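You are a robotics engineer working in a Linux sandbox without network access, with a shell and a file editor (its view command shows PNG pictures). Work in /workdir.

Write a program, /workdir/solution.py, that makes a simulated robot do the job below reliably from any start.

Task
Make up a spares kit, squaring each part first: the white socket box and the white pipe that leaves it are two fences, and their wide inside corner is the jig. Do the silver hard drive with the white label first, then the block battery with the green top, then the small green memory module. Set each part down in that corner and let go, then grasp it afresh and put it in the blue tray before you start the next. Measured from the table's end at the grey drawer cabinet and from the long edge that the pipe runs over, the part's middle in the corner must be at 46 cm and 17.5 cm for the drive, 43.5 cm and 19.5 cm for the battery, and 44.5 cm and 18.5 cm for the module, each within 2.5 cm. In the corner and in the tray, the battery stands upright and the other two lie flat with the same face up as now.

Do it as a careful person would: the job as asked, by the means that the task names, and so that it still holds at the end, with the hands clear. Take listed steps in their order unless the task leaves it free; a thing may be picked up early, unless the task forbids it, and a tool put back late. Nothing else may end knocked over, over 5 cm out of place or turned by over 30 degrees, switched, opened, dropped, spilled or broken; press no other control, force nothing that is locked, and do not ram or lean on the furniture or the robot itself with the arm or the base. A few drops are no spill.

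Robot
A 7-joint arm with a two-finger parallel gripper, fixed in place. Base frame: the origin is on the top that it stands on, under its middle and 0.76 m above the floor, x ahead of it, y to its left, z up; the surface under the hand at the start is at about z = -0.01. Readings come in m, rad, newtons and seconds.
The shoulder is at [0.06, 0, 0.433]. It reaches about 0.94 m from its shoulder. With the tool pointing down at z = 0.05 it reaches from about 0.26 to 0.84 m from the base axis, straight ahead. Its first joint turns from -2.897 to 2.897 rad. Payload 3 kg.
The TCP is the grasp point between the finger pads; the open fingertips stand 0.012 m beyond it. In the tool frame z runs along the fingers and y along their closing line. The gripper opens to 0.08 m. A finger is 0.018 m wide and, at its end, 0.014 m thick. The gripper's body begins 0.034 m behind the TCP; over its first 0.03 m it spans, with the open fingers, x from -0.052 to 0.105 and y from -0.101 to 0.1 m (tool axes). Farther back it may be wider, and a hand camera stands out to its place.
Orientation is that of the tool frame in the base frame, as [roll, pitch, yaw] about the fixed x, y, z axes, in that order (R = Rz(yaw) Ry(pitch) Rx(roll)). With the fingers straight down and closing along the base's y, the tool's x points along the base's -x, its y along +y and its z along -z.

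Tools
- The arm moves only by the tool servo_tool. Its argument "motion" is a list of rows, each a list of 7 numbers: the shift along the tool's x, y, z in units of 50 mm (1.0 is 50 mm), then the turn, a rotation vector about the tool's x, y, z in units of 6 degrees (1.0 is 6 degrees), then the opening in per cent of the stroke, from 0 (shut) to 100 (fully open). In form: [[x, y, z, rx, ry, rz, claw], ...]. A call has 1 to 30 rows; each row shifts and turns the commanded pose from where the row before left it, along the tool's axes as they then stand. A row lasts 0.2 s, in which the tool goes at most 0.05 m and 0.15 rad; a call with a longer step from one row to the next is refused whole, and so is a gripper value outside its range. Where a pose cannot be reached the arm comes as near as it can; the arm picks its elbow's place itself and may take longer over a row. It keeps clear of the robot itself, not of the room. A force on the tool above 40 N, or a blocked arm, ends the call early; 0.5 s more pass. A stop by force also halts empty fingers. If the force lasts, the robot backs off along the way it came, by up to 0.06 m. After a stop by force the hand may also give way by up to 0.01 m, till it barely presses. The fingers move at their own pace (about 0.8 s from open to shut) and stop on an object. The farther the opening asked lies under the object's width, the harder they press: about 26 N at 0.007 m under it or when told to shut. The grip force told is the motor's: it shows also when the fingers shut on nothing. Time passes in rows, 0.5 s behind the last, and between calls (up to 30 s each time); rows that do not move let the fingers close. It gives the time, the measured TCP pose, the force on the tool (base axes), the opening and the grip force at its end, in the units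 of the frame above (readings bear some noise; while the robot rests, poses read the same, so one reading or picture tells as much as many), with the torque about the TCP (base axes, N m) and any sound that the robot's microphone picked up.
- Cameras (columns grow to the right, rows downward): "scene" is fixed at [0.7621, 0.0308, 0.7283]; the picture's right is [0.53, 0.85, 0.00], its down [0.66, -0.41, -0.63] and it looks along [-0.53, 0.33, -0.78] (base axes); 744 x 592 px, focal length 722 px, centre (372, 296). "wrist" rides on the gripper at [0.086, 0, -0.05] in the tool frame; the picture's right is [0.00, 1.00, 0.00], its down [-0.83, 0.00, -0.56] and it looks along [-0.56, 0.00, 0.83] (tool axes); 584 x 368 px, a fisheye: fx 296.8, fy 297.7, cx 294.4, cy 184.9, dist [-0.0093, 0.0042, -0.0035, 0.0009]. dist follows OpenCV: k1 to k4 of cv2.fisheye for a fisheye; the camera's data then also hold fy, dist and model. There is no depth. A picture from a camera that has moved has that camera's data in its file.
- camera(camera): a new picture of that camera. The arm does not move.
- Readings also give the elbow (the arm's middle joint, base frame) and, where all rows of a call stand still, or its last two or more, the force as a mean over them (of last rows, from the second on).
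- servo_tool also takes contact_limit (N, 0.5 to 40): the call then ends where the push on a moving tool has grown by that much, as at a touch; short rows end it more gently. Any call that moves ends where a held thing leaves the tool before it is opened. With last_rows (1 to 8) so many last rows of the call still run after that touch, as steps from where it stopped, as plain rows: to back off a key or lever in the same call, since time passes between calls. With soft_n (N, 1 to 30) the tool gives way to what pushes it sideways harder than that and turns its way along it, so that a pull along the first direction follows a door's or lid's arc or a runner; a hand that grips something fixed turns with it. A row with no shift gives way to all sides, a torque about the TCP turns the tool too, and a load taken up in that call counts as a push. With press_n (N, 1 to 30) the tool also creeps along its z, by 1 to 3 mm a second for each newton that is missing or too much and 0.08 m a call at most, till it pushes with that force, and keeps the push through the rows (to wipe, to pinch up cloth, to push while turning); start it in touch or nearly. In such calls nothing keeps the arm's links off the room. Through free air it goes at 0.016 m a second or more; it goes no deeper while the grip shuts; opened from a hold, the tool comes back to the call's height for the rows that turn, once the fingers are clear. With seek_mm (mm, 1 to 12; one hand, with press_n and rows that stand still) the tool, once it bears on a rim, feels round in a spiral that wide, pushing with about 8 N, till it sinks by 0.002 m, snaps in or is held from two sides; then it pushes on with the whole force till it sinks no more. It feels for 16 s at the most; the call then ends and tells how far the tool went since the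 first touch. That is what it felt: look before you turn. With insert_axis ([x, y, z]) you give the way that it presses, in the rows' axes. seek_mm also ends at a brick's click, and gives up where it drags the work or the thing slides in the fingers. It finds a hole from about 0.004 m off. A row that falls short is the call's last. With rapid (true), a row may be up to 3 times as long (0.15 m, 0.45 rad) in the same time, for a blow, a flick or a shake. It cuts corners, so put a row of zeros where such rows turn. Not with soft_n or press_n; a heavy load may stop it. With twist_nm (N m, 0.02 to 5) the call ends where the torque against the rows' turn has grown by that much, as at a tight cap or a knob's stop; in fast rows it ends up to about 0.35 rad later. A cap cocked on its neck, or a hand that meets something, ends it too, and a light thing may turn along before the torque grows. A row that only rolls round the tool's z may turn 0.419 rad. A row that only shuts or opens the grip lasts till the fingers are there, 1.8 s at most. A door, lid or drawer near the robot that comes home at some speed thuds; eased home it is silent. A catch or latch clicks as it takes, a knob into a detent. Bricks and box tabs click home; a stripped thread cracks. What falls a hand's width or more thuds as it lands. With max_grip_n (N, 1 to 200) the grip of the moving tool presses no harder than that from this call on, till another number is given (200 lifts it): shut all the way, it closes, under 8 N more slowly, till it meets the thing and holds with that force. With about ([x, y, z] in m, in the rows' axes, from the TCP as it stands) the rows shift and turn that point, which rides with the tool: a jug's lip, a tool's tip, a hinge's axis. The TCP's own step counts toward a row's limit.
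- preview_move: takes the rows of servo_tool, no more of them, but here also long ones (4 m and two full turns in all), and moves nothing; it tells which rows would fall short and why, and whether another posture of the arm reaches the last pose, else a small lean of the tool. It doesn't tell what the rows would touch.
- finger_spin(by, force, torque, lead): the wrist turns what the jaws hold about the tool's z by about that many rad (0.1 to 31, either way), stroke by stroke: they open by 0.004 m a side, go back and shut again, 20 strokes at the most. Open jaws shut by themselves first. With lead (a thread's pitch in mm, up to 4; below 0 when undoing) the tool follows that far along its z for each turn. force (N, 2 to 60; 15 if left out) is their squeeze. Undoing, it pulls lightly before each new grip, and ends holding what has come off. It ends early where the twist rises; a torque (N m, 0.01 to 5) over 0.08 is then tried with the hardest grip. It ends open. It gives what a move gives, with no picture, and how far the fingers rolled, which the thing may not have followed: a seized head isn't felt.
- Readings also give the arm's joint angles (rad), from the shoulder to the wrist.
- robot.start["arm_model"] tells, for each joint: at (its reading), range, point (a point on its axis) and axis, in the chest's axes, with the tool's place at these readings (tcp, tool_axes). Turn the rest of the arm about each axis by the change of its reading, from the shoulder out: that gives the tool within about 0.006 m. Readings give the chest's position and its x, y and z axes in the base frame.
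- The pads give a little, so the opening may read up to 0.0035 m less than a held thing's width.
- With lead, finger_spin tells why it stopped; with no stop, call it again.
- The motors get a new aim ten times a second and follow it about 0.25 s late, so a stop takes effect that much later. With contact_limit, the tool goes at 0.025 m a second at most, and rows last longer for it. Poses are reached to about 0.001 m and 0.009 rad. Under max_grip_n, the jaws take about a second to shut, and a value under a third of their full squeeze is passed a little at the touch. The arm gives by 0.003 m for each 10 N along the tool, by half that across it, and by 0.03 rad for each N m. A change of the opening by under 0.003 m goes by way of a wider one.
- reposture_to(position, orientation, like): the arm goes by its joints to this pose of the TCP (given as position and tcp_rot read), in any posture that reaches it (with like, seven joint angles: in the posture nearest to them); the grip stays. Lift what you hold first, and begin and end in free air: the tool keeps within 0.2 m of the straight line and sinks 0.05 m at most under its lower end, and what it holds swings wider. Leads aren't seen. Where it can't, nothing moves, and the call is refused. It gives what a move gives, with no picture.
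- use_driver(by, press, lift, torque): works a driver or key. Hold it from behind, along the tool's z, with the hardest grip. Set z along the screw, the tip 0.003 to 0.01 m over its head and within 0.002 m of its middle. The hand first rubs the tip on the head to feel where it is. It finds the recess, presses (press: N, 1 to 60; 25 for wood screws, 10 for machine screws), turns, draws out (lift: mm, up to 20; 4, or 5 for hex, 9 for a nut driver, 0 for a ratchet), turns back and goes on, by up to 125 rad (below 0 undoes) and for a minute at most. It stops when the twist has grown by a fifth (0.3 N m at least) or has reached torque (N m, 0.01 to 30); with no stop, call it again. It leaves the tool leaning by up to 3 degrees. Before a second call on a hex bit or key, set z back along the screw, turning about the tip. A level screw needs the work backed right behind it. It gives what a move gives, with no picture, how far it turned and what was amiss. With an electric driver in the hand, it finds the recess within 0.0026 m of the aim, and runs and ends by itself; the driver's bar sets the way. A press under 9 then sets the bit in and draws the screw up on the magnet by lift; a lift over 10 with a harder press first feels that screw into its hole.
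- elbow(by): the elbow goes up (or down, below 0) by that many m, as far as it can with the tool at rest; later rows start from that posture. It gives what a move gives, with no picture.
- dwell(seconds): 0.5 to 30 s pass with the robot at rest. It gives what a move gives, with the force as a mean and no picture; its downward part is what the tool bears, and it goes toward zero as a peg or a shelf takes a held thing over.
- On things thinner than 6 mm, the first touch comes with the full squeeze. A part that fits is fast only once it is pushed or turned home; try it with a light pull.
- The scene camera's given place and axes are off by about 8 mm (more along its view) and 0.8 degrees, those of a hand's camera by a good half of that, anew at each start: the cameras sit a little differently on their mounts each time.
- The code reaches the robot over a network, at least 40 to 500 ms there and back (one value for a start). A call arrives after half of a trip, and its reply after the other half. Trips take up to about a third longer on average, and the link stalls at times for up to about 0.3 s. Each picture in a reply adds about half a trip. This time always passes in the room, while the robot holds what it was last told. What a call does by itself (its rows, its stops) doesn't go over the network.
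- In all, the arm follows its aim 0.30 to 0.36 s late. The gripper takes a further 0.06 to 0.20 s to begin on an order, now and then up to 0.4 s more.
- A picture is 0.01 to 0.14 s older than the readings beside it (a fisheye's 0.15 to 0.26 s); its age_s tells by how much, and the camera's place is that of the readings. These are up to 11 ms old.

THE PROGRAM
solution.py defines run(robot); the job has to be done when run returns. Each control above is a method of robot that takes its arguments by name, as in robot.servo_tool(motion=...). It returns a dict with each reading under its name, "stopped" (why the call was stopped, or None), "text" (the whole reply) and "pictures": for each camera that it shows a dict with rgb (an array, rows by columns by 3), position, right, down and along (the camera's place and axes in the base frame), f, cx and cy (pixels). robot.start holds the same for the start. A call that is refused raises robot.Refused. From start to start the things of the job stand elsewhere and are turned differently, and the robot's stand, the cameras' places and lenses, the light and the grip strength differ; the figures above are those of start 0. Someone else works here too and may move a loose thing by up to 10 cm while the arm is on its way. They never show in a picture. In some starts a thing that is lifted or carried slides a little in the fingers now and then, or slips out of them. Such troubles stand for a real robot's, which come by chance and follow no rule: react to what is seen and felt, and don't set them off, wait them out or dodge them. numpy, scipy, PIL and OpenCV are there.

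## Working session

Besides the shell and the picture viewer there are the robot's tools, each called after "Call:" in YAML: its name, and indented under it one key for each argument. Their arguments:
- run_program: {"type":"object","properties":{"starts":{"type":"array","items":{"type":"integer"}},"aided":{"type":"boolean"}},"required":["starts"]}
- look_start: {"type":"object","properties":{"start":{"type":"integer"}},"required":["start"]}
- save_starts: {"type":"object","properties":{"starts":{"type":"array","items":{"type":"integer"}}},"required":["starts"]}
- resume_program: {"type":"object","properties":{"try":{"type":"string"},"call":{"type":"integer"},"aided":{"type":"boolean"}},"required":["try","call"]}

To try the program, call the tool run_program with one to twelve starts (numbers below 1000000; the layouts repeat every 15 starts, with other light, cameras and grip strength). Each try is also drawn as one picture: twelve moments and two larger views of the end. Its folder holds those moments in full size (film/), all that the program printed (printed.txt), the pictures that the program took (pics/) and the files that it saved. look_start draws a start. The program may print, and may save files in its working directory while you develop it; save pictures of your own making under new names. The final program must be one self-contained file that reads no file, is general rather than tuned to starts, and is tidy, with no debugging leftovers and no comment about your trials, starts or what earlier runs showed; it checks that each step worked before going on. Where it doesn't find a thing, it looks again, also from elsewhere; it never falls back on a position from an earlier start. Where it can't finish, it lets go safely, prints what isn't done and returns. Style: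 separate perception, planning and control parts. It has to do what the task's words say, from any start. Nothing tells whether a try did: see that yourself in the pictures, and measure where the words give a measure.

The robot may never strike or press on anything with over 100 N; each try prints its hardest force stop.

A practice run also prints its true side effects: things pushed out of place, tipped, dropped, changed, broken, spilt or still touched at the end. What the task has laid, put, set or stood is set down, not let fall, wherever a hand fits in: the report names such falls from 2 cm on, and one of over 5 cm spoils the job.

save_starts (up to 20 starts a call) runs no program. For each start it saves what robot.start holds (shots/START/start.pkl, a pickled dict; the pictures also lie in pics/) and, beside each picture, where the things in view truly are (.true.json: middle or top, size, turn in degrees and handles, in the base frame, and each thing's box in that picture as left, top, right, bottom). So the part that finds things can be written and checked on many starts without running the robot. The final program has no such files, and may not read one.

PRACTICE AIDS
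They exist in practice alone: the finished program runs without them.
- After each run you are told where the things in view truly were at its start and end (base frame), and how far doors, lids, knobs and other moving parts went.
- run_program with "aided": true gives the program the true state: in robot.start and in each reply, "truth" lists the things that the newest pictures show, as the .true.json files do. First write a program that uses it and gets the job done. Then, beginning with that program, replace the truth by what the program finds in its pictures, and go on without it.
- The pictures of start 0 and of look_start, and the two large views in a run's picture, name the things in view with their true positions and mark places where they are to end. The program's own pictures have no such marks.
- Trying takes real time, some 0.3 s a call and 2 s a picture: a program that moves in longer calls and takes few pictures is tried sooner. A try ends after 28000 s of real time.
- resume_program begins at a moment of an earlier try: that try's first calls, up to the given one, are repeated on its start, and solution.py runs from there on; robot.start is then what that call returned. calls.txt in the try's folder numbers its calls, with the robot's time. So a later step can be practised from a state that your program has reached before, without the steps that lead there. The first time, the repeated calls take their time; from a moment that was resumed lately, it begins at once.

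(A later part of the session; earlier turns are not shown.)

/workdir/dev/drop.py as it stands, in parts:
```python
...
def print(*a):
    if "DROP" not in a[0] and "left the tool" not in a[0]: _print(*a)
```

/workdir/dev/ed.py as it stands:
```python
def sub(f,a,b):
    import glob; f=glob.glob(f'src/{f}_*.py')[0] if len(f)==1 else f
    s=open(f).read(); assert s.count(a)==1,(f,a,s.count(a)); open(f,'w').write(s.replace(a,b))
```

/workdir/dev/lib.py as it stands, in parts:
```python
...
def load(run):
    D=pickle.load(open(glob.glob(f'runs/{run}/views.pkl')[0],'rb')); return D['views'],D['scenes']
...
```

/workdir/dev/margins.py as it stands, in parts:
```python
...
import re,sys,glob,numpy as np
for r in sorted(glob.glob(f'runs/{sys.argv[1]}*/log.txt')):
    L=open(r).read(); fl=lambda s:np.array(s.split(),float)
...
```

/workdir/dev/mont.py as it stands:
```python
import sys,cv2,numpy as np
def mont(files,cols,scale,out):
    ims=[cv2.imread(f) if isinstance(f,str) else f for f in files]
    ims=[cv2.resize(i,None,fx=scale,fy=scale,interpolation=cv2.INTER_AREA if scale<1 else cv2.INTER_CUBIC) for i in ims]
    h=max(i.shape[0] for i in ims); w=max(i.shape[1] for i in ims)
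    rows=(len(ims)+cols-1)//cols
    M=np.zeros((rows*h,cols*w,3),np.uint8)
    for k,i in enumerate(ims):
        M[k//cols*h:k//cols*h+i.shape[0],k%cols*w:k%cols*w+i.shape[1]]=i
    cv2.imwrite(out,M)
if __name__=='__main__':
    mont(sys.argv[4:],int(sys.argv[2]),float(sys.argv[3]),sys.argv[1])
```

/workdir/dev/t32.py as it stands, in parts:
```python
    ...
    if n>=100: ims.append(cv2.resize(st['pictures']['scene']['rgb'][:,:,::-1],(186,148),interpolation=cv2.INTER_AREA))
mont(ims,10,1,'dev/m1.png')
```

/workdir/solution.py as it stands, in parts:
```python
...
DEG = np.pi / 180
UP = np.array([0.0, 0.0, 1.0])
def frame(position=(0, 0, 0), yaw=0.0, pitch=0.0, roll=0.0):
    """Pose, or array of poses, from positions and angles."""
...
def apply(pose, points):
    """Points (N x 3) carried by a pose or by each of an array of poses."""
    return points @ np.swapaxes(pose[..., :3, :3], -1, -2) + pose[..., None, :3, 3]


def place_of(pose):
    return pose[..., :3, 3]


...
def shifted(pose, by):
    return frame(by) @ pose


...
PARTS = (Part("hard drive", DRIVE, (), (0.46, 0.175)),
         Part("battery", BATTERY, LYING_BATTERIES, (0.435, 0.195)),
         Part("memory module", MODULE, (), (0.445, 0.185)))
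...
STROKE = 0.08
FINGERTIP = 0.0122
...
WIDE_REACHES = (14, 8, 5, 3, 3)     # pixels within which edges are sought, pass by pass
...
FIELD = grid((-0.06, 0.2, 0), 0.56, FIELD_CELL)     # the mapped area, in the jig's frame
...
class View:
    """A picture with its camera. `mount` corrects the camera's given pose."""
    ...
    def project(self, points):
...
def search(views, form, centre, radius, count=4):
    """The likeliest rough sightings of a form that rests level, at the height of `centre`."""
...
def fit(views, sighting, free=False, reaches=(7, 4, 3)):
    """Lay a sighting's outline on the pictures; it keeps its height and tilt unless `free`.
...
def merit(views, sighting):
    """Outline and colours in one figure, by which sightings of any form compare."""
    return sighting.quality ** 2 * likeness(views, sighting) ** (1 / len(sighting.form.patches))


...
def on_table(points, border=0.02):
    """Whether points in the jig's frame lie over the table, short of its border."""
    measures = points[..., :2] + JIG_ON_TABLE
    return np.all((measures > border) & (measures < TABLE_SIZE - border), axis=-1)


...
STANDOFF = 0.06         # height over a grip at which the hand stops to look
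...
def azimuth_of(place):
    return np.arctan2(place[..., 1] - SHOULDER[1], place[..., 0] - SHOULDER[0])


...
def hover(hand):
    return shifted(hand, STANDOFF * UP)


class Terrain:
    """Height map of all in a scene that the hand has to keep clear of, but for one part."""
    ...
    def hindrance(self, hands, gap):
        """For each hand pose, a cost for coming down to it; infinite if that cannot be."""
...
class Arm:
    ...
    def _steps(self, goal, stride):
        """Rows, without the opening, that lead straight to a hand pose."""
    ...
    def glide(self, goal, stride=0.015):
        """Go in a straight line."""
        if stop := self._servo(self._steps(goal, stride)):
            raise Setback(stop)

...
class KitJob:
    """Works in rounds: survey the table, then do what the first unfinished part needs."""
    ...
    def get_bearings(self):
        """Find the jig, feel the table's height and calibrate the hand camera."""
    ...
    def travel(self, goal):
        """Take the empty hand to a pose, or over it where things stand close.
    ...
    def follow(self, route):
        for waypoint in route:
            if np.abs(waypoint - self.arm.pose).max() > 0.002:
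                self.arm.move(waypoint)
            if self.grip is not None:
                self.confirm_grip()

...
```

Call:
run_program:
  starts: [200,201,202,203,204,205,206,207,208,209,210,211]

```text
start 200: the program ran to its end; ended at 443 s after 243 calls; force stops 1, the hardest at 40 N; side effects: none; picture: runs/029_start200/film.png
truly, at the start (base frame, m): spare hard drive middle [0.404, 0.482, -0.006], turned -126.0 degrees; orange work table top [0.751, 0.978, -0.01], turned -135.0 degrees; blue parts tray top [0.267, 0.593, -0.007], turned -132.0 degrees; block battery middle [0.438, 0.344, 0.014], turned -74.0 degrees; spare memory module middle [0.276, 0.335, -0.008], turned -147.0 degrees; dusting brush middle [0.143, 0.435, -0.006], turned -51.0 degrees; blue parts tray middle [0.267, 0.593, -0.001], turned -132.0 degrees; block battery middle [0.359, 0.289, 0.014], turned -150.0 degrees
truly, at the end (base frame, m): spare hard drive middle [0.289, 0.618, -0.003], turned -43.0 degrees; orange work table top [0.751, 0.978, -0.01], turned -135.0 degrees; blue parts tray top [0.267, 0.593, -0.007], turned -132.0 degrees; block battery middle [0.2, 0.58, 0.018], turned -42.0 degrees; spare memory module middle [0.254, 0.541, -0.005], turned -132.0 degrees; socket box switch middle [0.517, 0.48, 0.035], turned to 12.0 degrees (shut -12.0, open 12.0); blue parts tray middle [0.267, 0.593, -0.001], turned -132.0 degrees; block battery middle [0.359, 0.289, 0.014], turned -150.0 degrees; dusting brush middle [0.143, 0.435, -0.006], turned -51.0 degrees; hair dryer plug middle [0.665, 0.629, 0.039], turned -135.0 degrees; foam wiping pad middle [0.576, 0.308, 0.002]; flux cleaner bottle trigger middle [0.423, 0.114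, 0.17], turned to -0.0 degrees (shut 0.0, open 20.0); insulating tape middle [0.509, 0.241, 0.0], turned -135.0 degrees; flux cleaner bottle middle [0.41, 0.142, 0.102], turned 115.0 degrees
truly, parts that move: socket box switch turns from -12 (shut) to 12 (open) degrees: 12 at the start, 12 to 12 on the way, 12 at the end; flux cleaner bottle trigger turns from 0 (shut) to 20 (open) degrees: -0 at the start, -0 to -0 on the way, -0 at the end
The kit is complete: all three parts were squared and are in the tray.

start 201: the program ran to its end; ended at 1380 s after 790 calls; force stops 0; side effects: none; picture: runs/029_start201/film.png
truly, at the start (base frame, m): spare hard drive middle [0.384, 0.305, -0.006], turned -127.0 degrees; orange work table top [0.751, 0.907, -0.01], turned -135.0 degrees; blue parts tray top [0.206, 0.461, -0.007], turned -132.0 degrees; block battery middle [0.328, 0.221, 0.014], turned -15.0 degrees; spare memory module middle [0.231, 0.292, -0.008], turned -147.0 degrees; flux cleaner bottle trigger middle [0.423, 0.043, 0.17], turned to -0.0 degrees (shut 0.0, open 20.0); flux cleaner bottle middle [0.41, 0.071, 0.102], turned 115.0 degrees; insulating tape middle [0.509, 0.17, 0.0], turned -135.0 degrees; foam wiping pad middle [0.576, 0.237, 0.002]; socket box switch middle [0.517, 0.41, 0.035], turned to 12.0 degrees (shut -12.0, open 12.0); block battery middle [0.298, 0.157, 0.014], turned -150.0 degrees
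truly, at the end (base frame, m): spare hard drive middle [0.228, 0.485, -0.002], turned -42.0 degrees; blue parts tray top [0.206, 0.461, -0.007], turned -132.0 degrees; block battery middle [0.197, 0.393, 0.018], turned -42.0 degrees; spare memory module middle [0.155, 0.436, -0.004], turned -132.0 degrees; socket box switch middle [0.517, 0.41, 0.035], turned to 12.0 degrees (shut -12.0, open 12.0); blue parts tray middle [0.206, 0.461, -0.001], turned -132.0 degrees; block battery middle [0.298, 0.157, 0.014], turned -150.0 degrees; flux cleaner bottle trigger middle [0.423, 0.043, 0.17], turned to -0.0 degrees (shut 0.0, open 20.0); flux cleaner bottle middle [0.41, 0.071, 0.102], turned 115.0 degrees; dusting brush middle [0.082, 0.303, -0.006], turned -51.0 degrees; insulating tape middle [0.509, 0.17, 0.0], turned -135.0 degrees; foam wiping pad middle [0.576, 0.237, 0.002]
truly, parts that move: flux cleaner bottle trigger turns from 0 (shut) to 20 (open) degrees: -0 at the start, -0 to -0 on the way, -0 at the end; socket box switch turns from -12 (shut) to 12 (open) degrees: 12 at the start, 12 to 12 on the way, 12 at the end
Setback: the held thing left the tool; the commanded pose is now the measured one
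Setback: the held thing left the tool; the commanded pose is now the measured one
Setback: stopped in row 4: the held thing left the tool; the commanded pose is now the measured one
Setback: the fingers do not hold the part by its sides
Setback: the held thing left the tool; the commanded pose is now the measured one
The kit is complete: all three parts were squared and are in the tray.

start 202: the program ran to its end; ended at 567 s after 299 calls; force stops 1, the hardest at 40 N; side effects: none; picture: runs/029_start202/film.png
truly, at the start (base frame, m): spare hard drive middle [0.406, 0.345, -0.006], turned -127.0 degrees; orange work table top [0.751, 0.907, -0.01], turned -135.0 degrees; blue parts tray top [0.274, 0.476, -0.007], turned -132.0 degrees; block battery middle [0.404, 0.241, 0.014], turned -3.0 degrees; spare memory module middle [0.278, 0.292, -0.008], turned -147.0 degrees; flux cleaner bottle trigger middle [0.423, 0.043, 0.17], turned to -0.0 degrees (shut 0.0, open 20.0); flux cleaner bottle middle [0.41, 0.071, 0.102], turned 115.0 degrees; insulating tape middle [0.509, 0.17, 0.0], turned -135.0 degrees; block battery middle [0.366, 0.172, 0.014], turned -150.0 degrees; foam wiping pad middle [0.576, 0.237, 0.002]; socket box switch middle [0.517, 0.41, 0.035], turned to 12.0 degrees (shut -12.0, open 12.0)
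truly, at the end (base frame, m): spare hard drive middle [0.295, 0.501, -0.002], turned -42.0 degrees; blue parts tray top [0.274, 0.476, -0.007], turned -132.0 degrees; block battery middle [0.208, 0.461, 0.018], turned 138.0 degrees; spare memory module middle [0.256, 0.427, -0.004], turned -132.0 degrees; socket box switch middle [0.517, 0.41, 0.035], turned to 12.0 degrees (shut -12.0, open 12.0); blue parts tray middle [0.274, 0.476, -0.001], turned -132.0 degrees; block battery middle [0.366, 0.172, 0.014], turned -150.0 degrees; dusting brush middle [0.15, 0.318, -0.006], turned -51.0 degrees; flux cleaner bottle trigger middle [0.423, 0.043, 0.17], turned to -0.0 degrees (shut 0.0, open 20.0); foam wiping pad middle [0.576, 0.237, 0.002]; flux cleaner bottle middle [0.41, 0.071, 0.102], turned 115.0 degrees; insulating tape middle [0.509, 0.17, 0.0], turned -135.0 degrees; hair dryer plug middle [0.665, 0.559, 0.039], turned -135.0 degrees
truly, parts that move: flux cleaner bottle trigger turns from 0 (shut) to 20 (open) degrees: -0 at the start, -0 to -0 on the way, -0 at the end; socket box switch turns from -12 (shut) to 12 (open) degrees: 12 at the start, 12 to 12 on the way, 12 at the end
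Setback: the fingers do not hold the part by its sides
The kit is complete: all three parts were squared and are in the tray.

start 203: the program ran to its end; ended at 503 s after 251 calls; force stops 0; side effects: none; picture: runs/029_start203/film.png
truly, at the start (base frame, m): spare hard drive middle [0.544, 0.01, -0.006], turned -172.0 degrees; blue parts tray top [0.471, 0.23, -0.007], turned -177.0 degrees; block battery middle [0.39, -0.016, 0.014], turned -28.0 degrees; spare memory module middle [0.317, 0.045, -0.008], turned 168.0 degrees; flux cleaner bottle trigger middle [0.329, -0.219, 0.17], turned to -0.0 degrees (shut 0.0, open 20.0); foam wiping pad middle [0.575, -0.19, 0.002]; insulating tape middle [0.48, -0.19, 0.0], turned 180.0 degrees; flux cleaner bottle middle [0.34, -0.19, 0.102], turned 70.0 degrees; socket box switch middle [0.655, -0.026, 0.035], turned to 12.0 degrees (shut -12.0, open 12.0); block battery middle [0.321, -0.05, 0.014], turned 165.0 degrees; hair dryer plug middle [0.865, -0.025, 0.039], turned 180.0 degrees
truly, at the end (base frame, m): spare hard drive middle [0.439, 0.229, -0.002], turned -87.0 degrees; blue parts tray top [0.471, 0.23, -0.007], turned -177.0 degrees; block battery middle [0.525, 0.273, 0.018], turned 93.0 degrees; spare memory module middle [0.524, 0.212, -0.004], turned 2.0 degrees; socket box switch middle [0.655, -0.026, 0.035], turned to 12.0 degrees (shut -12.0, open 12.0); blue parts tray middle [0.471, 0.23, -0.001], turned -177.0 degrees; block battery middle [0.321, -0.05, 0.014], turned 165.0 degrees; flux cleaner bottle trigger middle [0.329, -0.219, 0.17], turned to -0.0 degrees (shut 0.0, open 20.0); flux cleaner bottle middle [0.34, -0.19, 0.102], turned 70.0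 degrees; dusting brush middle [0.272, 0.206, -0.006], turned -96.0 degrees; foam wiping pad middle [0.575, -0.19, 0.002]; insulating tape middle [0.48, -0.19, 0.0], turned 180.0 degrees
truly, parts that move: flux cleaner bottle trigger turns from 0 (shut) to 20 (open) degrees: -0 at the start, -0 to -0 on the way, -0 at the end; socket box switch turns from -12 (shut) to 12 (open) degrees: 12 at the start, 12 to 12 on the way, 12 at the end; top spares cabinet drawer slides from 0 (shut) to 355 (open) mm: 0 at the start, 0 to 0 on the way, 0 at the end; second spares cabinet drawer slides from 0 (shut) to 355 (open) mm: 0 at the start, 0 to 0 on the way, 0 at the end
The kit is complete: all three parts were squared and are in the tray.

start 204: the program ran to its end; ended at 468 s after 253 calls; force stops 0; side effects: none; picture: runs/029_start204/film.png
truly, at the start (base frame, m): spare hard drive middle [0.406, 0.414, -0.006], turned -127.0 degrees; orange work table top [0.751, 0.907, -0.01], turned -135.0 degrees; blue parts tray top [0.22, 0.475, -0.007], turned -132.0 degrees; block battery middle [0.373, 0.288, 0.014], turned -14.0 degrees; spare memory module middle [0.197, 0.303, -0.008], turned -147.0 degrees; blue parts tray middle [0.22, 0.475, -0.001], turned -132.0 degrees; dusting brush middle [0.096, 0.317, -0.006], turned -51.0 degrees; block battery middle [0.312, 0.17, 0.014], turned -150.0 degrees; socket box switch middle [0.517, 0.41, 0.035], turned to 12.0 degrees (shut -12.0, open 12.0); flux cleaner bottle middle [0.41, 0.071, 0.102], turned 115.0 degrees; flux cleaner bottle trigger middle [0.423, 0.043, 0.17], turned to -0.0 degrees (shut 0.0, open 20.0); insulating tape middle [0.509, 0.17, 0.0], turned -135.0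 degrees; foam wiping pad middle [0.576, 0.237, 0.002]
truly, at the end (base frame, m): spare hard drive middle [0.242, 0.498, -0.002], turned 138.0 degrees; blue parts tray top [0.22, 0.475, -0.007], turned -132.0 degrees; block battery middle [0.154, 0.464, 0.018], turned -42.0 degrees; spare memory module middle [0.202, 0.426, -0.004], turned -132.0 degrees; socket box switch middle [0.517, 0.41, 0.035], turned to 12.0 degrees (shut -12.0, open 12.0); blue parts tray middle [0.22, 0.475, -0.001], turned -132.0 degrees; block battery middle [0.312, 0.17, 0.014], turned -150.0 degrees; dusting brush middle [0.096, 0.317, -0.006], turned -51.0 degrees; flux cleaner bottle trigger middle [0.423, 0.043, 0.17], turned to -0.0 degrees (shut 0.0, open 20.0); flux cleaner bottle middle [0.41, 0.071, 0.102], turned 115.0 degrees; foam wiping pad middle [0.576, 0.237, 0.002]; insulating tape middle [0.509, 0.17, 0.0], turned -135.0 degrees; hair dryer plug middle [0.665, 0.559, 0.039], turned -135.0 degrees
truly, parts that move: socket box switch turns from -12 (shut) to 12 (open) degrees: 12 at the start, 12 to 12 on the way, 12 at the end; flux cleaner bottle trigger turns from 0 (shut) to 20 (open) degrees: -0 at the start, -0 to -0 on the way, -0 at the end
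The kit is complete: all three parts were squared and are in the tray.

start 205: the program ran to its end; ended at 477 s after 243 calls; force stops 0; side effects: none; picture: runs/029_start205/film.png
truly, at the start (base frame, m): spare hard drive middle [0.444, 0.42, -0.006], turned -127.0 degrees; orange work table top [0.786, 0.942, -0.01], turned -135.0 degrees; blue parts tray top [0.304, 0.516, -0.007], turned -132.0 degrees; block battery middle [0.426, 0.262, 0.014], turned -42.0 degrees; spare memory module middle [0.356, 0.335, -0.008], turned -147.0 degrees; flux cleaner bottle trigger middle [0.458, 0.078, 0.17], turned to -0.0 degrees (shut 0.0, open 20.0); flux cleaner bottle middle [0.445, 0.106, 0.102], turned 115.0 degrees; insulating tape middle [0.544, 0.205, 0.0], turned -135.0 degrees; block battery middle [0.396, 0.212, 0.014], turned -150.0 degrees; foam wiping pad middle [0.612, 0.272, 0.002]
truly, at the end (base frame, m): spare hard drive middle [0.326, 0.539, -0.002], turned -42.0 degrees; blue parts tray top [0.304, 0.516, -0.007], turned -132.0 degrees; block battery middle [0.238, 0.502, 0.018], turned -42.0 degrees; spare memory module middle [0.287, 0.462, -0.004], turned 48.0 degrees; socket box switch middle [0.552, 0.445, 0.035], turned to 12.0 degrees (shut -12.0, open 12.0); blue parts tray middle [0.304, 0.516, -0.001], turned -132.0 degrees; block battery middle [0.396, 0.212, 0.014], turned -150.0 degrees; dusting brush middle [0.18, 0.358, -0.006], turned -51.0 degrees; flux cleaner bottle trigger middle [0.458, 0.078, 0.17], turned to -0.0 degrees (shut 0.0, open 20.0); foam wiping pad middle [0.612, 0.272, 0.002]; flux cleaner bottle middle [0.445, 0.106, 0.102], turned 115.0 degrees; insulating tape middle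 [0.544, 0.205, 0.0], turned -135.0 degrees; hair dryer plug middle [0.7, 0.594, 0.039], turned -135.0 degrees
truly, parts that move: flux cleaner bottle trigger turns from 0 (shut) to 20 (open) degrees: -0 at the start, -0 to -0 on the way, -0 at the end; socket box switch turns from -12 (shut) to 12 (open) degrees: 12 at the start, 12 to 12 on the way, 12 at the end
The kit is complete: all three parts were squared and are in the tray.

start 206: the program ran to its end; ended at 765 s after 425 calls; force stops 0; side effects: none; picture: runs/029_start206/film.png
truly, at the start (base frame, m): spare hard drive middle [0.32, 0.405, 0.004], turned 8.0 degrees; orange work table top [-0.373, 0.29, 0.0], turned 0.0 degrees; blue parts tray top [0.309, 0.22, 0.003], turned 3.0 degrees; block battery middle [0.361, 0.51, 0.024], turned 128.0 degrees; spare memory module middle [0.492, 0.398, 0.002], turned -12.0 degrees; socket box switch middle [0.145, 0.476, 0.045], turned to 12.0 degrees (shut -12.0, open 12.0); hair dryer plug middle [-0.065, 0.475, 0.049], turned 0.0 degrees; foam wiping pad middle [0.225, 0.64, 0.012]; blue parts tray middle [0.309, 0.22, 0.009], turned 3.0 degrees; insulating tape middle [0.32, 0.64, 0.01], turned 0.0 degrees; hair dryer cord middle [-0.108, 0.226, 0.006]; network plug middle [-0.134, 0.586, 0.005], turned -47.0 degrees; network plug middle [-0.163, 0.573, 0.005], turned -17.0 degrees; block battery middle [0.459, 0.5, 0.024], turned -15.0 degrees; flux cleaner bottle trigger middle [0.47, 0.669, 0.18], turned to -0.0 degrees (shut 0.0, open 20.0); flux cleaner bottle middle [0.46, 0.64, 0.112], turned -110.0 degrees
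truly, at the end (base frame, m): spare hard drive middle [0.277, 0.218, 0.008], turned -87.0 degrees; orange work table top [-0.373, 0.29, 0.0], turned 0.0 degrees; blue parts tray top [0.309, 0.22, 0.003], turned 3.0 degrees; block battery middle [0.367, 0.183, 0.028], turned 93.0 degrees; spare memory module middle [0.356, 0.238, 0.006], turned -177.0 degrees; flux cleaner bottle trigger middle [0.47, 0.669, 0.18], turned to -0.0 degrees (shut 0.0, open 20.0); block battery middle [0.459, 0.5, 0.024], turned -15.0 degrees; flux cleaner bottle middle [0.46, 0.64, 0.112], turned -110.0 degrees; socket box switch middle [0.145, 0.476, 0.045], turned to 12.0 degrees (shut -12.0, open 12.0); dusting brush middle [0.508, 0.244, 0.004], turned 84.0 degrees; blue parts tray middle [0.309, 0.22, 0.009], turned 3.0 degrees; insulating tape middle [0.32, 0.64, 0.01], turned 0.0 degrees; foam wiping pad middle [0.225, 0.64, 0.012]
truly, parts that move: socket box switch turns from -12 (shut) to 12 (open) degrees: 12 at the start, 12 to 12 on the way, 12 at the end; flux cleaner bottle trigger turns from 0 (shut) to 20 (open) degrees: -0 at the start, -0 to -0 on the way, -0 at the end; top spares cabinet drawer slides from 0 (shut) to 355 (open) mm: 0 at the start, 0 to 0 on the way, 0 at the end; second spares cabinet drawer slides from 0 (shut) to 355 (open) mm: 0 at the start, 0 to 0 on the way, 0 at the end
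Setback: stopped in row 4: the held thing left the tool; the commanded pose is now the measured one
Setback: the held thing left the tool; the commanded pose is now the measured one
Setback: the held thing left the tool; the commanded pose is now the measured one
The kit is complete: all three parts were squared and are in the tray.

start 207: the program ran to its end; ended at 508 s after 256 calls; force stops 0; side effects: none; picture: runs/029_start207/film.png
truly, at the start (base frame, m): spare hard drive middle [0.521, 0.076, -0.006], turned -172.0 degrees; orange work table top [1.173, 0.11, -0.01], turned 180.0 degrees; blue parts tray top [0.53, 0.209, -0.007], turned -177.0 degrees; block battery middle [0.489, -0.136, 0.014], turned 62.0 degrees; spare memory module middle [0.432, 0.02, -0.008], turned 168.0 degrees; blue parts tray middle [0.53, 0.209, -0.001], turned -177.0 degrees; dusting brush middle [0.331, 0.185, -0.006], turned -96.0 degrees; block battery middle [0.38, -0.071, 0.014], turned 165.0 degrees
truly, at the end (base frame, m): spare hard drive middle [0.563, 0.213, -0.002], turned -87.0 degrees; blue parts tray top [0.53, 0.209, -0.007], turned -177.0 degrees; block battery middle [0.477, 0.167, 0.018], turned -87.0 degrees; spare memory module middle [0.482, 0.227, -0.004], turned -177.0 degrees; socket box switch middle [0.655, -0.076, 0.035], turned to 12.0 degrees (shut -12.0, open 12.0); blue parts tray middle [0.53, 0.209, -0.001], turned -177.0 degrees; block battery middle [0.38, -0.071, 0.014], turned 165.0 degrees; dusting brush middle [0.331, 0.185, -0.006], turned -96.0 degrees; hair dryer plug middle [0.865, -0.075, 0.039], turned 180.0 degrees; flux cleaner bottle trigger middle [0.329, -0.269, 0.17], turned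 to -0.0 degrees (shut 0.0, open 20.0); foam wiping pad middle [0.575, -0.24, 0.002]; flux cleaner bottle middle [0.34, -0.24, 0.102], turned 70.0 degrees; insulating tape middle [0.48, -0.24, 0.0], turned 180.0 degrees
truly, parts that move: socket box switch turns from -12 (shut) to 12 (open) degrees: 12 at the start, 12 to 12 on the way, 12 at the end; flux cleaner bottle trigger turns from 0 (shut) to 20 (open) degrees: -0 at the start, -0 to -0 on the way, -0 at the end
The kit is complete: all three parts were squared and are in the tray.

start 208: the program ran to its end; ended at 726 s after 350 calls; force stops 0; side effects: none; picture: runs/029_start208/film.png
truly, at the start (base frame, m): spare hard drive middle [0.399, 0.38, -0.006], turned -127.0 degrees; orange work table top [0.751, 0.907, -0.01], turned -135.0 degrees; blue parts tray top [0.266, 0.484, -0.007], turned -132.0 degrees; block battery middle [0.385, 0.279, 0.014], turned 110.0 degrees; spare memory module middle [0.266, 0.246, -0.008], turned -147.0 degrees; socket box switch middle [0.517, 0.41, 0.035], turned to 12.0 degrees (shut -12.0, open 12.0); flux cleaner bottle trigger middle [0.423, 0.043, 0.17], turned to -0.0 degrees (shut 0.0, open 20.0); foam wiping pad middle [0.576, 0.237, 0.002]; block battery middle [0.358, 0.18, 0.014], turned -150.0 degrees; flux cleaner bottle middle [0.41, 0.071, 0.102], turned 115.0 degrees; insulating tape middle [0.509, 0.17, 0.0], turned -135.0 degrees; blue parts tray middle [0.266, 0.484, -0.001], turned -132.0 degrees; hair dryer plug middle [0.665, 0.559, 0.039], turned -135.0 degrees; dusting brush middle [0.142, 0.326, -0.006], turned -51.0 degrees
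truly, at the end (base frame, m): spare hard drive middle [0.29, 0.506, -0.002], turned 138.0 degrees; blue parts tray top [0.265, 0.483, -0.007], turned -132.0 degrees; block battery middle [0.258, 0.416, 0.018], turned 138.0 degrees; spare memory module middle [0.22, 0.461, -0.004], turned -132.0 degrees; socket box switch middle [0.517, 0.41, 0.035], turned to 12.0 degrees (shut -12.0, open 12.0); blue parts tray middle [0.265, 0.483, -0.001], turned -132.0 degrees; block battery middle [0.358, 0.18, 0.014], turned -150.0 degrees; flux cleaner bottle trigger middle [0.423, 0.043, 0.17], turned to -0.0 degrees (shut 0.0, open 20.0); dusting brush middle [0.142, 0.326, -0.006], turned -51.0 degrees; foam wiping pad middle [0.576, 0.237, 0.002]; flux cleaner bottle middle [0.41, 0.071, 0.102], turned 115.0 degrees; insulating tape middle [0.509, 0.17, 0.0], turned -135.0 degrees; hair dryer plug middle [0.665, 0.559, 0.039], turned -135.0 degrees
truly, parts that move: socket box switch turns from -12 (shut) to 12 (open) degrees: 12 at the start, 12 to 12 on the way, 12 at the end; flux cleaner bottle trigger turns from 0 (shut) to 20 (open) degrees: -0 at the start, -0 to -0 on the way, -0 at the end; top spares cabinet drawer slides from 0 (shut) to 355 (open) mm: 0 at the start, 0 to 0 on the way, 0 at the end
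Setback: the held thing left the tool; the commanded pose is now the measured one
Setback: stopped in row 4: the held thing left the tool; the commanded pose is now the measured one
The kit is complete: all three parts were squared and are in the tray.

start 209: the program ran to its end; ended at 517 s after 251 calls; force stops 0; side effects: none; picture: runs/029_start209/film.png
truly, at the start (base frame, m): spare hard drive middle [0.613, 0.045, -0.006], turned -172.0 degrees; orange work table top [1.173, 0.11, -0.01], turned 180.0 degrees; blue parts tray top [0.53, 0.219, -0.007], turned -177.0 degrees; block battery middle [0.438, -0.081, 0.014], turned -104.0 degrees; spare memory module middle [0.429, 0.062, -0.008], turned 168.0 degrees; blue parts tray middle [0.53, 0.219, -0.001], turned -177.0 degrees; dusting brush middle [0.331, 0.195, -0.006], turned -96.0 degrees; block battery middle [0.38, -0.061, 0.014], turned 165.0 degrees; socket box switch middle [0.655, -0.076, 0.035], turned to 12.0 degrees (shut -12.0, open 12.0)
truly, at the end (base frame, m): spare hard drive middle [0.565, 0.222, -0.002], turned -87.0 degrees; blue parts tray top [0.532, 0.219, -0.007], turned -177.0 degrees; block battery middle [0.475, 0.257, 0.018], turned 94.0 degrees; spare memory module middle [0.486, 0.197, -0.004], turned -177.0 degrees; socket box switch middle [0.655, -0.076, 0.035], turned to 12.0 degrees (shut -12.0, open 12.0); blue parts tray middle [0.532, 0.219, -0.001], turned -177.0 degrees; block battery middle [0.38, -0.061, 0.014], turned 165.0 degrees; dusting brush middle [0.331, 0.195, -0.006], turned -96.0 degrees; hair dryer plug middle [0.865, -0.075, 0.039], turned 180.0 degrees; flux cleaner bottle trigger middle [0.329, -0.269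, 0.17], turned to -0.0 degrees (shut 0.0, open 20.0); foam wiping pad middle [0.575, -0.24, 0.002]; flux cleaner bottle middle [0.34, -0.24, 0.102], turned 70.0 degrees; insulating tape middle [0.48, -0.24, 0.0], turned 180.0 degrees
truly, parts that move: socket box switch turns from -12 (shut) to 12 (open) degrees: 12 at the start, 12 to 12 on the way, 12 at the end; flux cleaner bottle trigger turns from 0 (shut) to 20 (open) degrees: -0 at the start, -0 to -0 on the way, -0 at the end
The kit is complete: all three parts were squared and are in the tray.

start 210: the program ran to its end; ended at 455 s after 241 calls; force stops 1, the hardest at 40 N; side effects: none; picture: runs/029_start210/film.png
truly, at the start (base frame, m): spare hard drive middle [0.402, 0.315, -0.006], turned -127.0 degrees; blue parts tray top [0.275, 0.475, -0.007], turned -132.0 degrees; block battery middle [0.375, 0.225, 0.014], turned -9.0 degrees; spare memory module middle [0.275, 0.278, -0.008], turned -147.0 degrees; blue parts tray middle [0.275, 0.475, -0.001], turned -132.0 degrees; dusting brush middle [0.151, 0.317, -0.006], turned -51.0 degrees; block battery middle [0.367, 0.17, 0.014], turned -150.0 degrees
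truly, at the end (base frame, m): spare hard drive middle [0.296, 0.501, -0.002], turned 138.0 degrees; blue parts tray top [0.275, 0.475, -0.007], turned -132.0 degrees; block battery middle [0.209, 0.46, 0.018], turned 138.0 degrees; spare memory module middle [0.258, 0.425, -0.004], turned 48.0 degrees; socket box switch middle [0.517, 0.41, 0.035], turned to 12.0 degrees (shut -12.0, open 12.0); blue parts tray middle [0.275, 0.475, -0.001], turned -132.0 degrees; block battery middle [0.367, 0.17, 0.014], turned -150.0 degrees; flux cleaner bottle trigger middle [0.423, 0.043, 0.17], turned to -0.0 degrees (shut 0.0, open 20.0); dusting brush middle [0.151, 0.317, -0.006], turned -51.0 degrees; foam wiping pad middle [0.576, 0.237, 0.002]; flux cleaner bottle middle [0.41, 0.071, 0.102], turned 115.0 degrees; insulating tape middle [0.509, 0.17, 0.0], turned -135.0 degrees
truly, parts that move: socket box switch turns from -12 (shut) to 12 (open) degrees: 12 at the start, 12 to 12 on the way, 12 at the end; flux cleaner bottle trigger turns from 0 (shut) to 20 (open) degrees: -0 at the start, -0 to -0 on the way, -0 at the end
The kit is complete: all three parts were squared and are in the tray.

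start 211: the program ran to its end; ended at 458 s after 247 calls; force stops 0; side effects: none; picture: runs/029_start211/film.png
truly, at the start (base frame, m): spare hard drive middle [0.373, 0.394, -0.006], turned -127.0 degrees; orange work table top [0.751, 0.907, -0.01], turned -135.0 degrees; blue parts tray top [0.27, 0.479, -0.007], turned -132.0 degrees; block battery middle [0.388, 0.234, 0.014], turned -3.0 degrees; spare memory module middle [0.298, 0.281, -0.008], turned -147.0 degrees; blue parts tray middle [0.27, 0.479, -0.001], turned -132.0 degrees; socket box switch middle [0.517, 0.41, 0.035], turned to 12.0 degrees (shut -12.0, open 12.0); dusting brush middle [0.146, 0.321, -0.006], turned -51.0 degrees; block battery middle [0.362, 0.175, 0.014], turned -150.0 degrees; flux cleaner bottle middle [0.41, 0.071, 0.102], turned 115.0 degrees; flux cleaner bottle trigger middle [0.423, 0.043, 0.17], turned to -0.0 degrees (shut 0.0, open 20.0); insulating tape middle [0.509, 0.17, 0.0], turned -135.0 degrees; foam wiping pad middle [0.576, 0.237, 0.002]; hair dryer plug middle [0.665, 0.559, 0.039], turned -135.0 degrees
truly, at the end (base frame, m): spare hard drive middle [0.292, 0.507, -0.002], turned -42.0 degrees; blue parts tray top [0.271, 0.481, -0.007], turned -132.0 degrees; block battery middle [0.204, 0.466, 0.018], turned 138.0 degrees; spare memory module middle [0.254, 0.432, -0.004], turned 48.0 degrees; socket box switch middle [0.517, 0.41, 0.035], turned to 12.0 degrees (shut -12.0, open 12.0); blue parts tray middle [0.271, 0.481, -0.001], turned -132.0 degrees; block battery middle [0.362, 0.175, 0.014], turned -150.0 degrees; dusting brush middle [0.146, 0.321, -0.006], turned -51.0 degrees; flux cleaner bottle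 trigger middle [0.423, 0.043, 0.17], turned to -0.0 degrees (shut 0.0, open 20.0); foam wiping pad middle [0.576, 0.237, 0.002]; flux cleaner bottle middle [0.41, 0.071, 0.102], turned 115.0 degrees; insulating tape middle [0.509, 0.17, 0.0], turned -135.0 degrees
truly, parts that move: socket box switch turns from -12 (shut) to 12 (open) degrees: 12 at the start, 12 to 12 on the way, 12 at the end; flux cleaner bottle trigger turns from 0 (shut) to 20 (open) degrees: -0 at the start, -0 to -0 on the way, -0 at the end
The kit is complete: all three parts were squared and are in the tray.
```

```bash
cd /workdir && cp solution.py dev/final_v1.py
ls runs/029_start200 runs/029_start200/pics | head -12; sed -n '28,31p' runs/029_start200/calls.txt | cut -c1-250; grep -n -i "40 N\|passed" runs/029_start20[02]/calls.txt runs/029_start210/calls.txt | cut -c1-300; grep -h -B3 -A2 "passed its limit" runs/02[0-3]*/log.txt | grep -v STOP | cut -c1-170
```

```text
runs/029_start200:
calls.txt
film
film.png
pics
printed.txt
solution.py

runs/029_start200/pics:
000_scene.json
000_scene.png
000_wrist.json
28 45.6 s servo_tool
29 51.1 s servo_tool
30 52.9 s servo_tool
31 61.6 s servo_tool
[371 c185] LOOK pic38 drive7 [ 0.407  0.353 -0.01 ] y137 t0 q1.00 err [ 0.3 -0.8] -0d tilt 0 m0.91 moved 0.3
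[373 c186]    . servo_tool 1  [0.3898, 0.3697, 0.0621] F [-0.7, 1.1, -0.5] gap 0.0801 q [ 0.86  0.66 -0.01  2.31  0.04  0.18  1.57] 
[376 c187]    . servo_tool 12 3 [0.3905, 0.3696, 0.0183] F [0.2, -0.5, 0.6] gap 0.0801 q [ 0.86  0.79 -0.01  2.24  0.04  0.12  1.56] 
[381 c188]    . servo_tool 19 3 [0.39, 0.3687, 0.0024] F [-0.9, -0.2, -0.5] gap 0.0801 q [0.84 0.83 0.   2.22 0.05 0.09 1.56] stopped in row 19: the force on the tool pas
[383 c189]    . servo_tool 3  [0.3901, 0.3687, 0.0025] F [-0.7, -0.3, 0.4] gap 0.0699 q [0.84 0.83 0.   2.22 0.05 0.09 1.56] 
[385 c190]    . servo_tool 3  [0.3902, 0.3687, 0.0026] F [0.1, 0.5, 0.7] gap 0.0694 q [0.85 0.83 0.   2.22 0.05 0.09 1.56] 
--
[697 c399]    . reposture_to 0  [0.5668, 0.1222, 0.045] F [-0.4, -0.5, -0.8] gap 0.0695 q [ 0.23  0.74  0.    2.2  -0.02  0.2  -0.57] 
[698 c400]    . reposture_to 0  [0.5695, 0.0908, 0.0412] F [-0.4, 0.0, -1.2] gap 0.0695 q [ 0.13  0.75  0.03  2.25 -0.    0.06 -0.25] 
[700 c401]    . reposture_to 0  [0.5717, 0.059, 0.0192] F [-0.4, -1.3, -0.4] gap 0.0695 q [ 0.16  0.83 -0.03  2.26  0.04 -0.11  0.1 ] 
[704 c402]    . servo_tool 24 3 [0.5715, 0.0592, 0.0036] F [-1.1, -1.3, 3.2] gap 0.0695 q [ 0.16  0.87 -0.02  2.23  0.04 -0.13  0.1 ] stopped in row 18: the force on the 
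[705 c403]    . servo_tool 3  [0.5716, 0.0593, 0.0036] F [-0.9, 0.4, 0.0] gap 0.08 q [ 0.16  0.87 -0.02  2.23  0.05 -0.12  0.1 ] 
[708 c404]    . servo_tool 7  [0.5711, 0.0596, 0.064] F [0.2, -0.5, 0.0] gap 0.08 q [ 0.17  0.69 -0.04  2.33  0.05 -0.04  0.1 ] 
```

```bash
cd /workdir && cat > dev/touch.py <<'E'
# dev: many touches on the table at several creep speeds
def run(robot):
    job = KitJob(robot); job.get_bearings(); arm = job.arm; rng = np.random.default_rng(1)
    spot = shifted(arm.pose, -STANDOFF * UP); res = {}; shown = set()
    for i in range(60):
        for stride in (0.002, 0.001, 0.0005):
            arm.glide(shifted(spot, (0.004 + 0.002 * rng.random()) * UP))
            steps = arm._steps(shifted(spot, -0.004 * UP), stride)
            r = robot.servo_tool(motion=np.c_[steps, np.full(len(steps), 100)].tolist(), contact_limit=3)
            hard = "40 N" in (r["stopped"] or "")
            res.setdefault(stride, []).append((hard, r["wrist_force"][2], r["position"][2]))
            if hard not in shown: shown.add(hard); print(r["text"][:420].replace("\n", " | "))
    for s, v in res.items():
        v = np.array(v, float); print(s, "hard", v[:, 0].sum(), "F", v[:, 1].mean().round(1), v[:, 1].max(), "z", v[:, 2].mean().round(4), v[:, 2].std().round(5))
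E
cat src/*.py dev/touch.py > solution.py; python3 -c "import solution" && echo ok
```

```text
ok
```

Call:
run_program:
  starts: [200,210]
  aided: true

```text
start 200: the program ran to its end; ended at 579 s after 390 calls; force stops 0; side effects: none; picture: runs/030_start200/film.png
truly, at the start (base frame, m): spare hard drive middle [0.404, 0.482, -0.006], turned -126.0 degrees; orange work table top [0.751, 0.978, -0.01], turned -135.0 degrees; blue parts tray top [0.267, 0.593, -0.007], turned -132.0 degrees; block battery middle [0.438, 0.344, 0.014], turned -74.0 degrees; spare memory module middle [0.276, 0.335, -0.008], turned -147.0 degrees; dusting brush middle [0.143, 0.435, -0.006], turned -51.0 degrees; blue parts tray middle [0.267, 0.593, -0.001], turned -132.0 degrees; block battery middle [0.359, 0.289, 0.014], turned -150.0 degrees
truly, at the end (base frame, m): spare hard drive middle [0.404, 0.482, -0.006], turned -126.0 degrees; blue parts tray top [0.267, 0.593, -0.007], turned -132.0 degrees; block battery middle [0.438, 0.344, 0.014], turned -74.0 degrees; spare memory module middle [0.276, 0.335, -0.008], turned -147.0 degrees; foam wiping pad middle [0.576, 0.308, 0.002]; socket box switch middle [0.517, 0.48, 0.035], turned to 12.0 degrees (shut -12.0, open 12.0); network plug middle [0.792, 0.6, -0.005], turned 178.0 degrees; network plug middle [0.803, 0.63, -0.005], turned -152.0 degrees; insulating tape middle [0.509, 0.241, 0.0], turned -135.0 degrees; block battery middle [0.359, 0.289, 0.014], turned -150.0 degrees; phone charger lead middle [0.946, 0.669, -0.007]; looped white lead middle [0.966, 0.669, 0.0]; blue network lead middle [0.939, 0.705, 0.004]; flux cleaner bottle middle [0.41, 0.142, 0.102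], turned 115.0 degrees; hair dryer cord middle [0.519, 0.836, -0.004]; blue parts tray middle [0.267, 0.593, -0.001], turned -132.0 degrees
truly, parts that move: socket box switch turns from -12 (shut) to 12 (open) degrees: 12 at the start, 12 to 12 on the way, 12 at the end; flux cleaner bottle trigger turns from 0 (shut) to 20 (open) degrees: -0 at the start, -0 to -0 on the way, -0 at the end
time: 61.0 | position: [0.6673, 0.434, 0.0025] | tcp_rot: [3.138, 0.003, -0.793] | wrist_force: [0.0, -0.5, 0.2] | wrist_torque: [0.0, -0.03, -0.01] | finger_gap: 0.0798 | grasp_force: 0.0 | joint angles: [0.583, 1.361, 0.061, 0.983, -0.08, 0.805, -1.698] | elbow: [0.3281, 0.1843, 0.4169] | joints allow a turn about the tool's z of: [4.014, -2.094] | chest position: [-0.0002, -0.0001, 0.433] | chest axes: [[1.0, 0.0, 0.0], [0.0, 1.0, 0.0]
0.002 hard 0.0 F 0.4 1.9 z 0.0025 0.00017
0.001 hard 0.0 F 0.4 2.7 z 0.0025 0.00018
0.0005 hard 0.0 F 0.4 1.7 z 0.0026 0.00022

start 210: the program ran to its end; ended at 600 s after 390 calls; force stops 0; side effects: none; picture: runs/030_start210/film.png
truly, at the start (base frame, m): spare hard drive middle [0.402, 0.315, -0.006], turned -127.0 degrees; blue parts tray top [0.275, 0.475, -0.007], turned -132.0 degrees; block battery middle [0.375, 0.225, 0.014], turned -9.0 degrees; spare memory module middle [0.275, 0.278, -0.008], turned -147.0 degrees; blue parts tray middle [0.275, 0.475, -0.001], turned -132.0 degrees; dusting brush middle [0.151, 0.317, -0.006], turned -51.0 degrees; block battery middle [0.367, 0.17, 0.014], turned -150.0 degrees
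truly, at the end (base frame, m): spare hard drive middle [0.402, 0.315, -0.006], turned -127.0 degrees; blue parts tray top [0.275, 0.475, -0.007], turned -132.0 degrees; block battery middle [0.375, 0.225, 0.014], turned -9.0 degrees; spare memory module middle [0.275, 0.278, -0.008], turned -147.0 degrees; network plug middle [0.792, 0.529, -0.005], turned 178.0 degrees; socket box switch middle [0.517, 0.41, 0.035], turned to 12.0 degrees (shut -12.0, open 12.0); foam wiping pad middle [0.576, 0.237, 0.002]; network plug middle [0.803, 0.559, -0.005], turned -152.0 degrees; insulating tape middle [0.509, 0.17, 0.0], turned -135.0 degrees; usb plug middle [0.858, 0.659, -0.006], turned 43.0 degrees; phone charger lead middle [0.946, 0.598, -0.007]; looped white lead middle [0.966, 0.598, 0.0]; blue network lead middle [0.939, 0.634, 0.004]; block battery middle [0.367, 0.17, 0.014], turned -150.0 degrees; slim disc drive middle [0.759, 0.787, 0.017], turned -139.0 degrees; blue parts tray middle [0.275, 0.475, -0.001], turned -132.0 degrees
truly, parts that move: socket box switch turns from -12 (shut) to 12 (open) degrees: 12 at the start, 12 to 12 on the way, 12 at the end; flux cleaner bottle trigger turns from 0 (shut) to 20 (open) degrees: -0 at the start, -0 to -0 on the way, -0 at the end
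time: 59.3 | position: [0.6947, 0.391, 0.0022] | tcp_rot: [3.14, 0.0, -0.784] | wrist_force: [-0.5, 0.9, 0.4] | wrist_torque: [0.02, -0.04, 0.0] | finger_gap: 0.0798 | grasp_force: 0.1 | joint angles: [0.515, 1.358, 0.059, 0.991, -0.082, 0.798, -1.773] | elbow: [0.3429, 0.1647, 0.4239] | joints allow a turn about the tool's z of: [4.189, -2.094] | chest position: [0.0, 0.0001, 0.4328] | chest axes: [[1.0, 0.0, 0.0], [0.0, 1.0, 0.0], [0.0,
0.002 hard 0.0 F 0.5 2.0 z 0.0026 0.00019
0.001 hard 0.0 F 0.6 2.2 z 0.0025 0.0002
0.0005 hard 0.0 F 0.7 2.0 z 0.0025 0.00022
```

```bash
cd /workdir && python3 - <<'E'
import sys; sys.path.insert(0,'dev')
from ed import sub
sub('dev/touch.py','''    spot = shifted(arm.pose, -STANDOFF * UP); res = {}; shown = set()
''','''    res = {}; shown = {False}; sc = job.scene; P = FIELD[::4, ::4]; P = apply(sc.jig.pose, P[on_table(P, .08)]) + FINGERTIP * UP
    H = frame(P, azimuth_of(P)); spot = H[(Terrain(sc).hindrance(H, STROKE) + 50 * np.abs(np.hypot(P[:, 0] - .06, P[:, 1]) - .5)).argmin()]
    job.travel(hover(spot)); job.follow([hover(spot)])
''')
sub('dev/touch.py','''print(r["text"][:420].replace("\\n", " | "))''','''print(r["joint angles"], r["stopped"])''')
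E
cat src/*.py dev/touch.py > solution.py; python3 -c "import solution" && echo ok
```

```text
ok
```

Call:
run_program:
  starts: [210]
  aided: true

```text
start 210: the program ran to its end; ended at 594 s after 397 calls; force stops 3, the hardest at 40 N; side effects: none; picture: runs/031_start210/film.png
truly, at the start (base frame, m): spare hard drive middle [0.402, 0.315, -0.006], turned -127.0 degrees; blue parts tray top [0.275, 0.475, -0.007], turned -132.0 degrees; block battery middle [0.375, 0.225, 0.014], turned -9.0 degrees; spare memory module middle [0.275, 0.278, -0.008], turned -147.0 degrees; blue parts tray middle [0.275, 0.475, -0.001], turned -132.0 degrees; dusting brush middle [0.151, 0.317, -0.006], turned -51.0 degrees; block battery middle [0.367, 0.17, 0.014], turned -150.0 degrees
truly, at the end (base frame, m): spare hard drive middle [0.402, 0.315, -0.006], turned -127.0 degrees; blue parts tray top [0.275, 0.475, -0.007], turned -132.0 degrees; block battery middle [0.375, 0.225, 0.014], turned -9.0 degrees; spare memory module middle [0.275, 0.278, -0.008], turned -147.0 degrees; dusting brush middle [0.151, 0.317, -0.006], turned -51.0 degrees; blue parts tray middle [0.275, 0.475, -0.001], turned -132.0 degrees
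truly, parts that move: socket box switch turns from -12 (shut) to 12 (open) degrees: 12 at the start, 12 to 12 on the way, 12 at the end; flux cleaner bottle trigger turns from 0 (shut) to 20 (open) degrees: -0 at the start, -0 to -0 on the way, -0 at the end
[1.724, 0.838, 0.007, 2.203, -0.028, 0.103, 0.019] stopped in row 8: the force on the tool passed its limit at 40 N (the readings are from after the stop); the commanded pose is now the measured one
0.002 hard 1.0 F 0.4 2.0 z 0.0024 0.00016
0.001 hard 1.0 F 0.5 1.7 z 0.0024 0.00018
0.0005 hard 1.0 F 0.3 2.3 z 0.0024 0.00017
```

```bash
cd /workdir && cat src/*.py > solution.py && cmp solution.py dev/final_v1.py; cat > dev/corner.py <<'E'
# corner placements of unaided tries, from their pictures (camera as given) and the true table pose
from lib import *
import json,os
TB={}
for f in glob.glob('shots/*/pics/*.true.json'):
    T=json.load(open(f)); T=T['things'] if isinstance(T,dict) else T
    for t in T:
        if t['name']=='orange work table':
            c=t.get('top') or t.get('centre') or t.get('top_centre'); TB[int(f.split('/')[1])%15]=frame(c,(t['yaw']+180)*DEG)@frame((-.92,-.45,0))
ims=[]
for r in sorted(glob.glob(f'runs/{sys.argv[1]}*')):
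    n=int(r.split('start')[1]); tb=TB[n%15]; seq=[]; last={}
    for f in sorted(glob.glob(r+'/pics/*_wrist.json')):
        c=json.load(open(f)); loc=apply(np.linalg.inv(tb),np.array([c['position']]))[0]
        if loc[2]>.175 or np.hypot(loc[0]-.45,loc[1]-.18)>.17: continue
        c['rgb']=cv2.imread(f[:-4]+'png')[:,:,::-1]; v=View(c); best=None
        for k,p in enumerate(PARTS):
            goal=apply(tb,np.array([[*p.middle,0]]))[0]
            for g in search([v],p.form,goal,.09,1):
                s=fit([v],g,reaches=WIDE_REACHES); m=merit([v],s)
                if m>.2 and (best is None or m>best[0]): best=m,k,s,goal
        if not best: continue
        m,k,s,goal=best; miss=np.linalg.norm(place_of(s.pose)-goal)*1000
        if not seq or seq[-1]!=k: seq.append(k)
        im=np.ascontiguousarray(c['rgb'][:,:,::-1]); h=PARTS[k].form.size[2]; a=np.arange(40)*9*DEG
        cv2.polylines(im,[v.project(goal+np.c_[.025*np.cos(a),.025*np.sin(a),0*a+h]).round().astype(np.int32)],True,(255,255,0),2)
        pc=v.project(place_of(s.pose)+h*UP); cv2.circle(im,tuple(pc.round().astype(int).tolist()),5,(255,0,255),-1)
        im=cv2.resize(im[:,108:476],(170,170),interpolation=cv2.INTER_AREA); cv2.putText(im,str(n),(3,14),0,.5,(255,255,255),2); last[k]=(miss,im)
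    print(n,'order',seq,'miss mm',[round(last[k][0]) if k in last else None for k in range(3)])
    ims+=[last[k][1] if k in last else np.zeros((170,170,3),np.uint8) for k in range(3)]
mont(ims,9,1,'dev/m1.png'); print('ok')
E
python3 dev/corner.py 029 2>&1 | tail -15
```

```text
200 order [0, 1, 2] miss mm [18, 10, 17]
201 order [0, 1, 2] miss mm [8, 4, 17]
202 order [0, 1, 2] miss mm [17, 8, 15]
203 order [1, 2] miss mm [None, 9, 15]
204 order [0, 1, 2] miss mm [18, 12, 16]
205 order [0, 1, 2] miss mm [12, 2, 9]
206 order [0, 1, 2] miss mm [12, 1, 16]
207 order [0, 1, 2] miss mm [15, 5, 20]
208 order [0, 1, 2] miss mm [17, 9, 17]
209 order [0, 1, 2] miss mm [14, 5, 13]
210 order [0, 1, 2] miss mm [11, 10, 13]
211 order [0, 1, 2] miss mm [19, 8, 15]
ok
```

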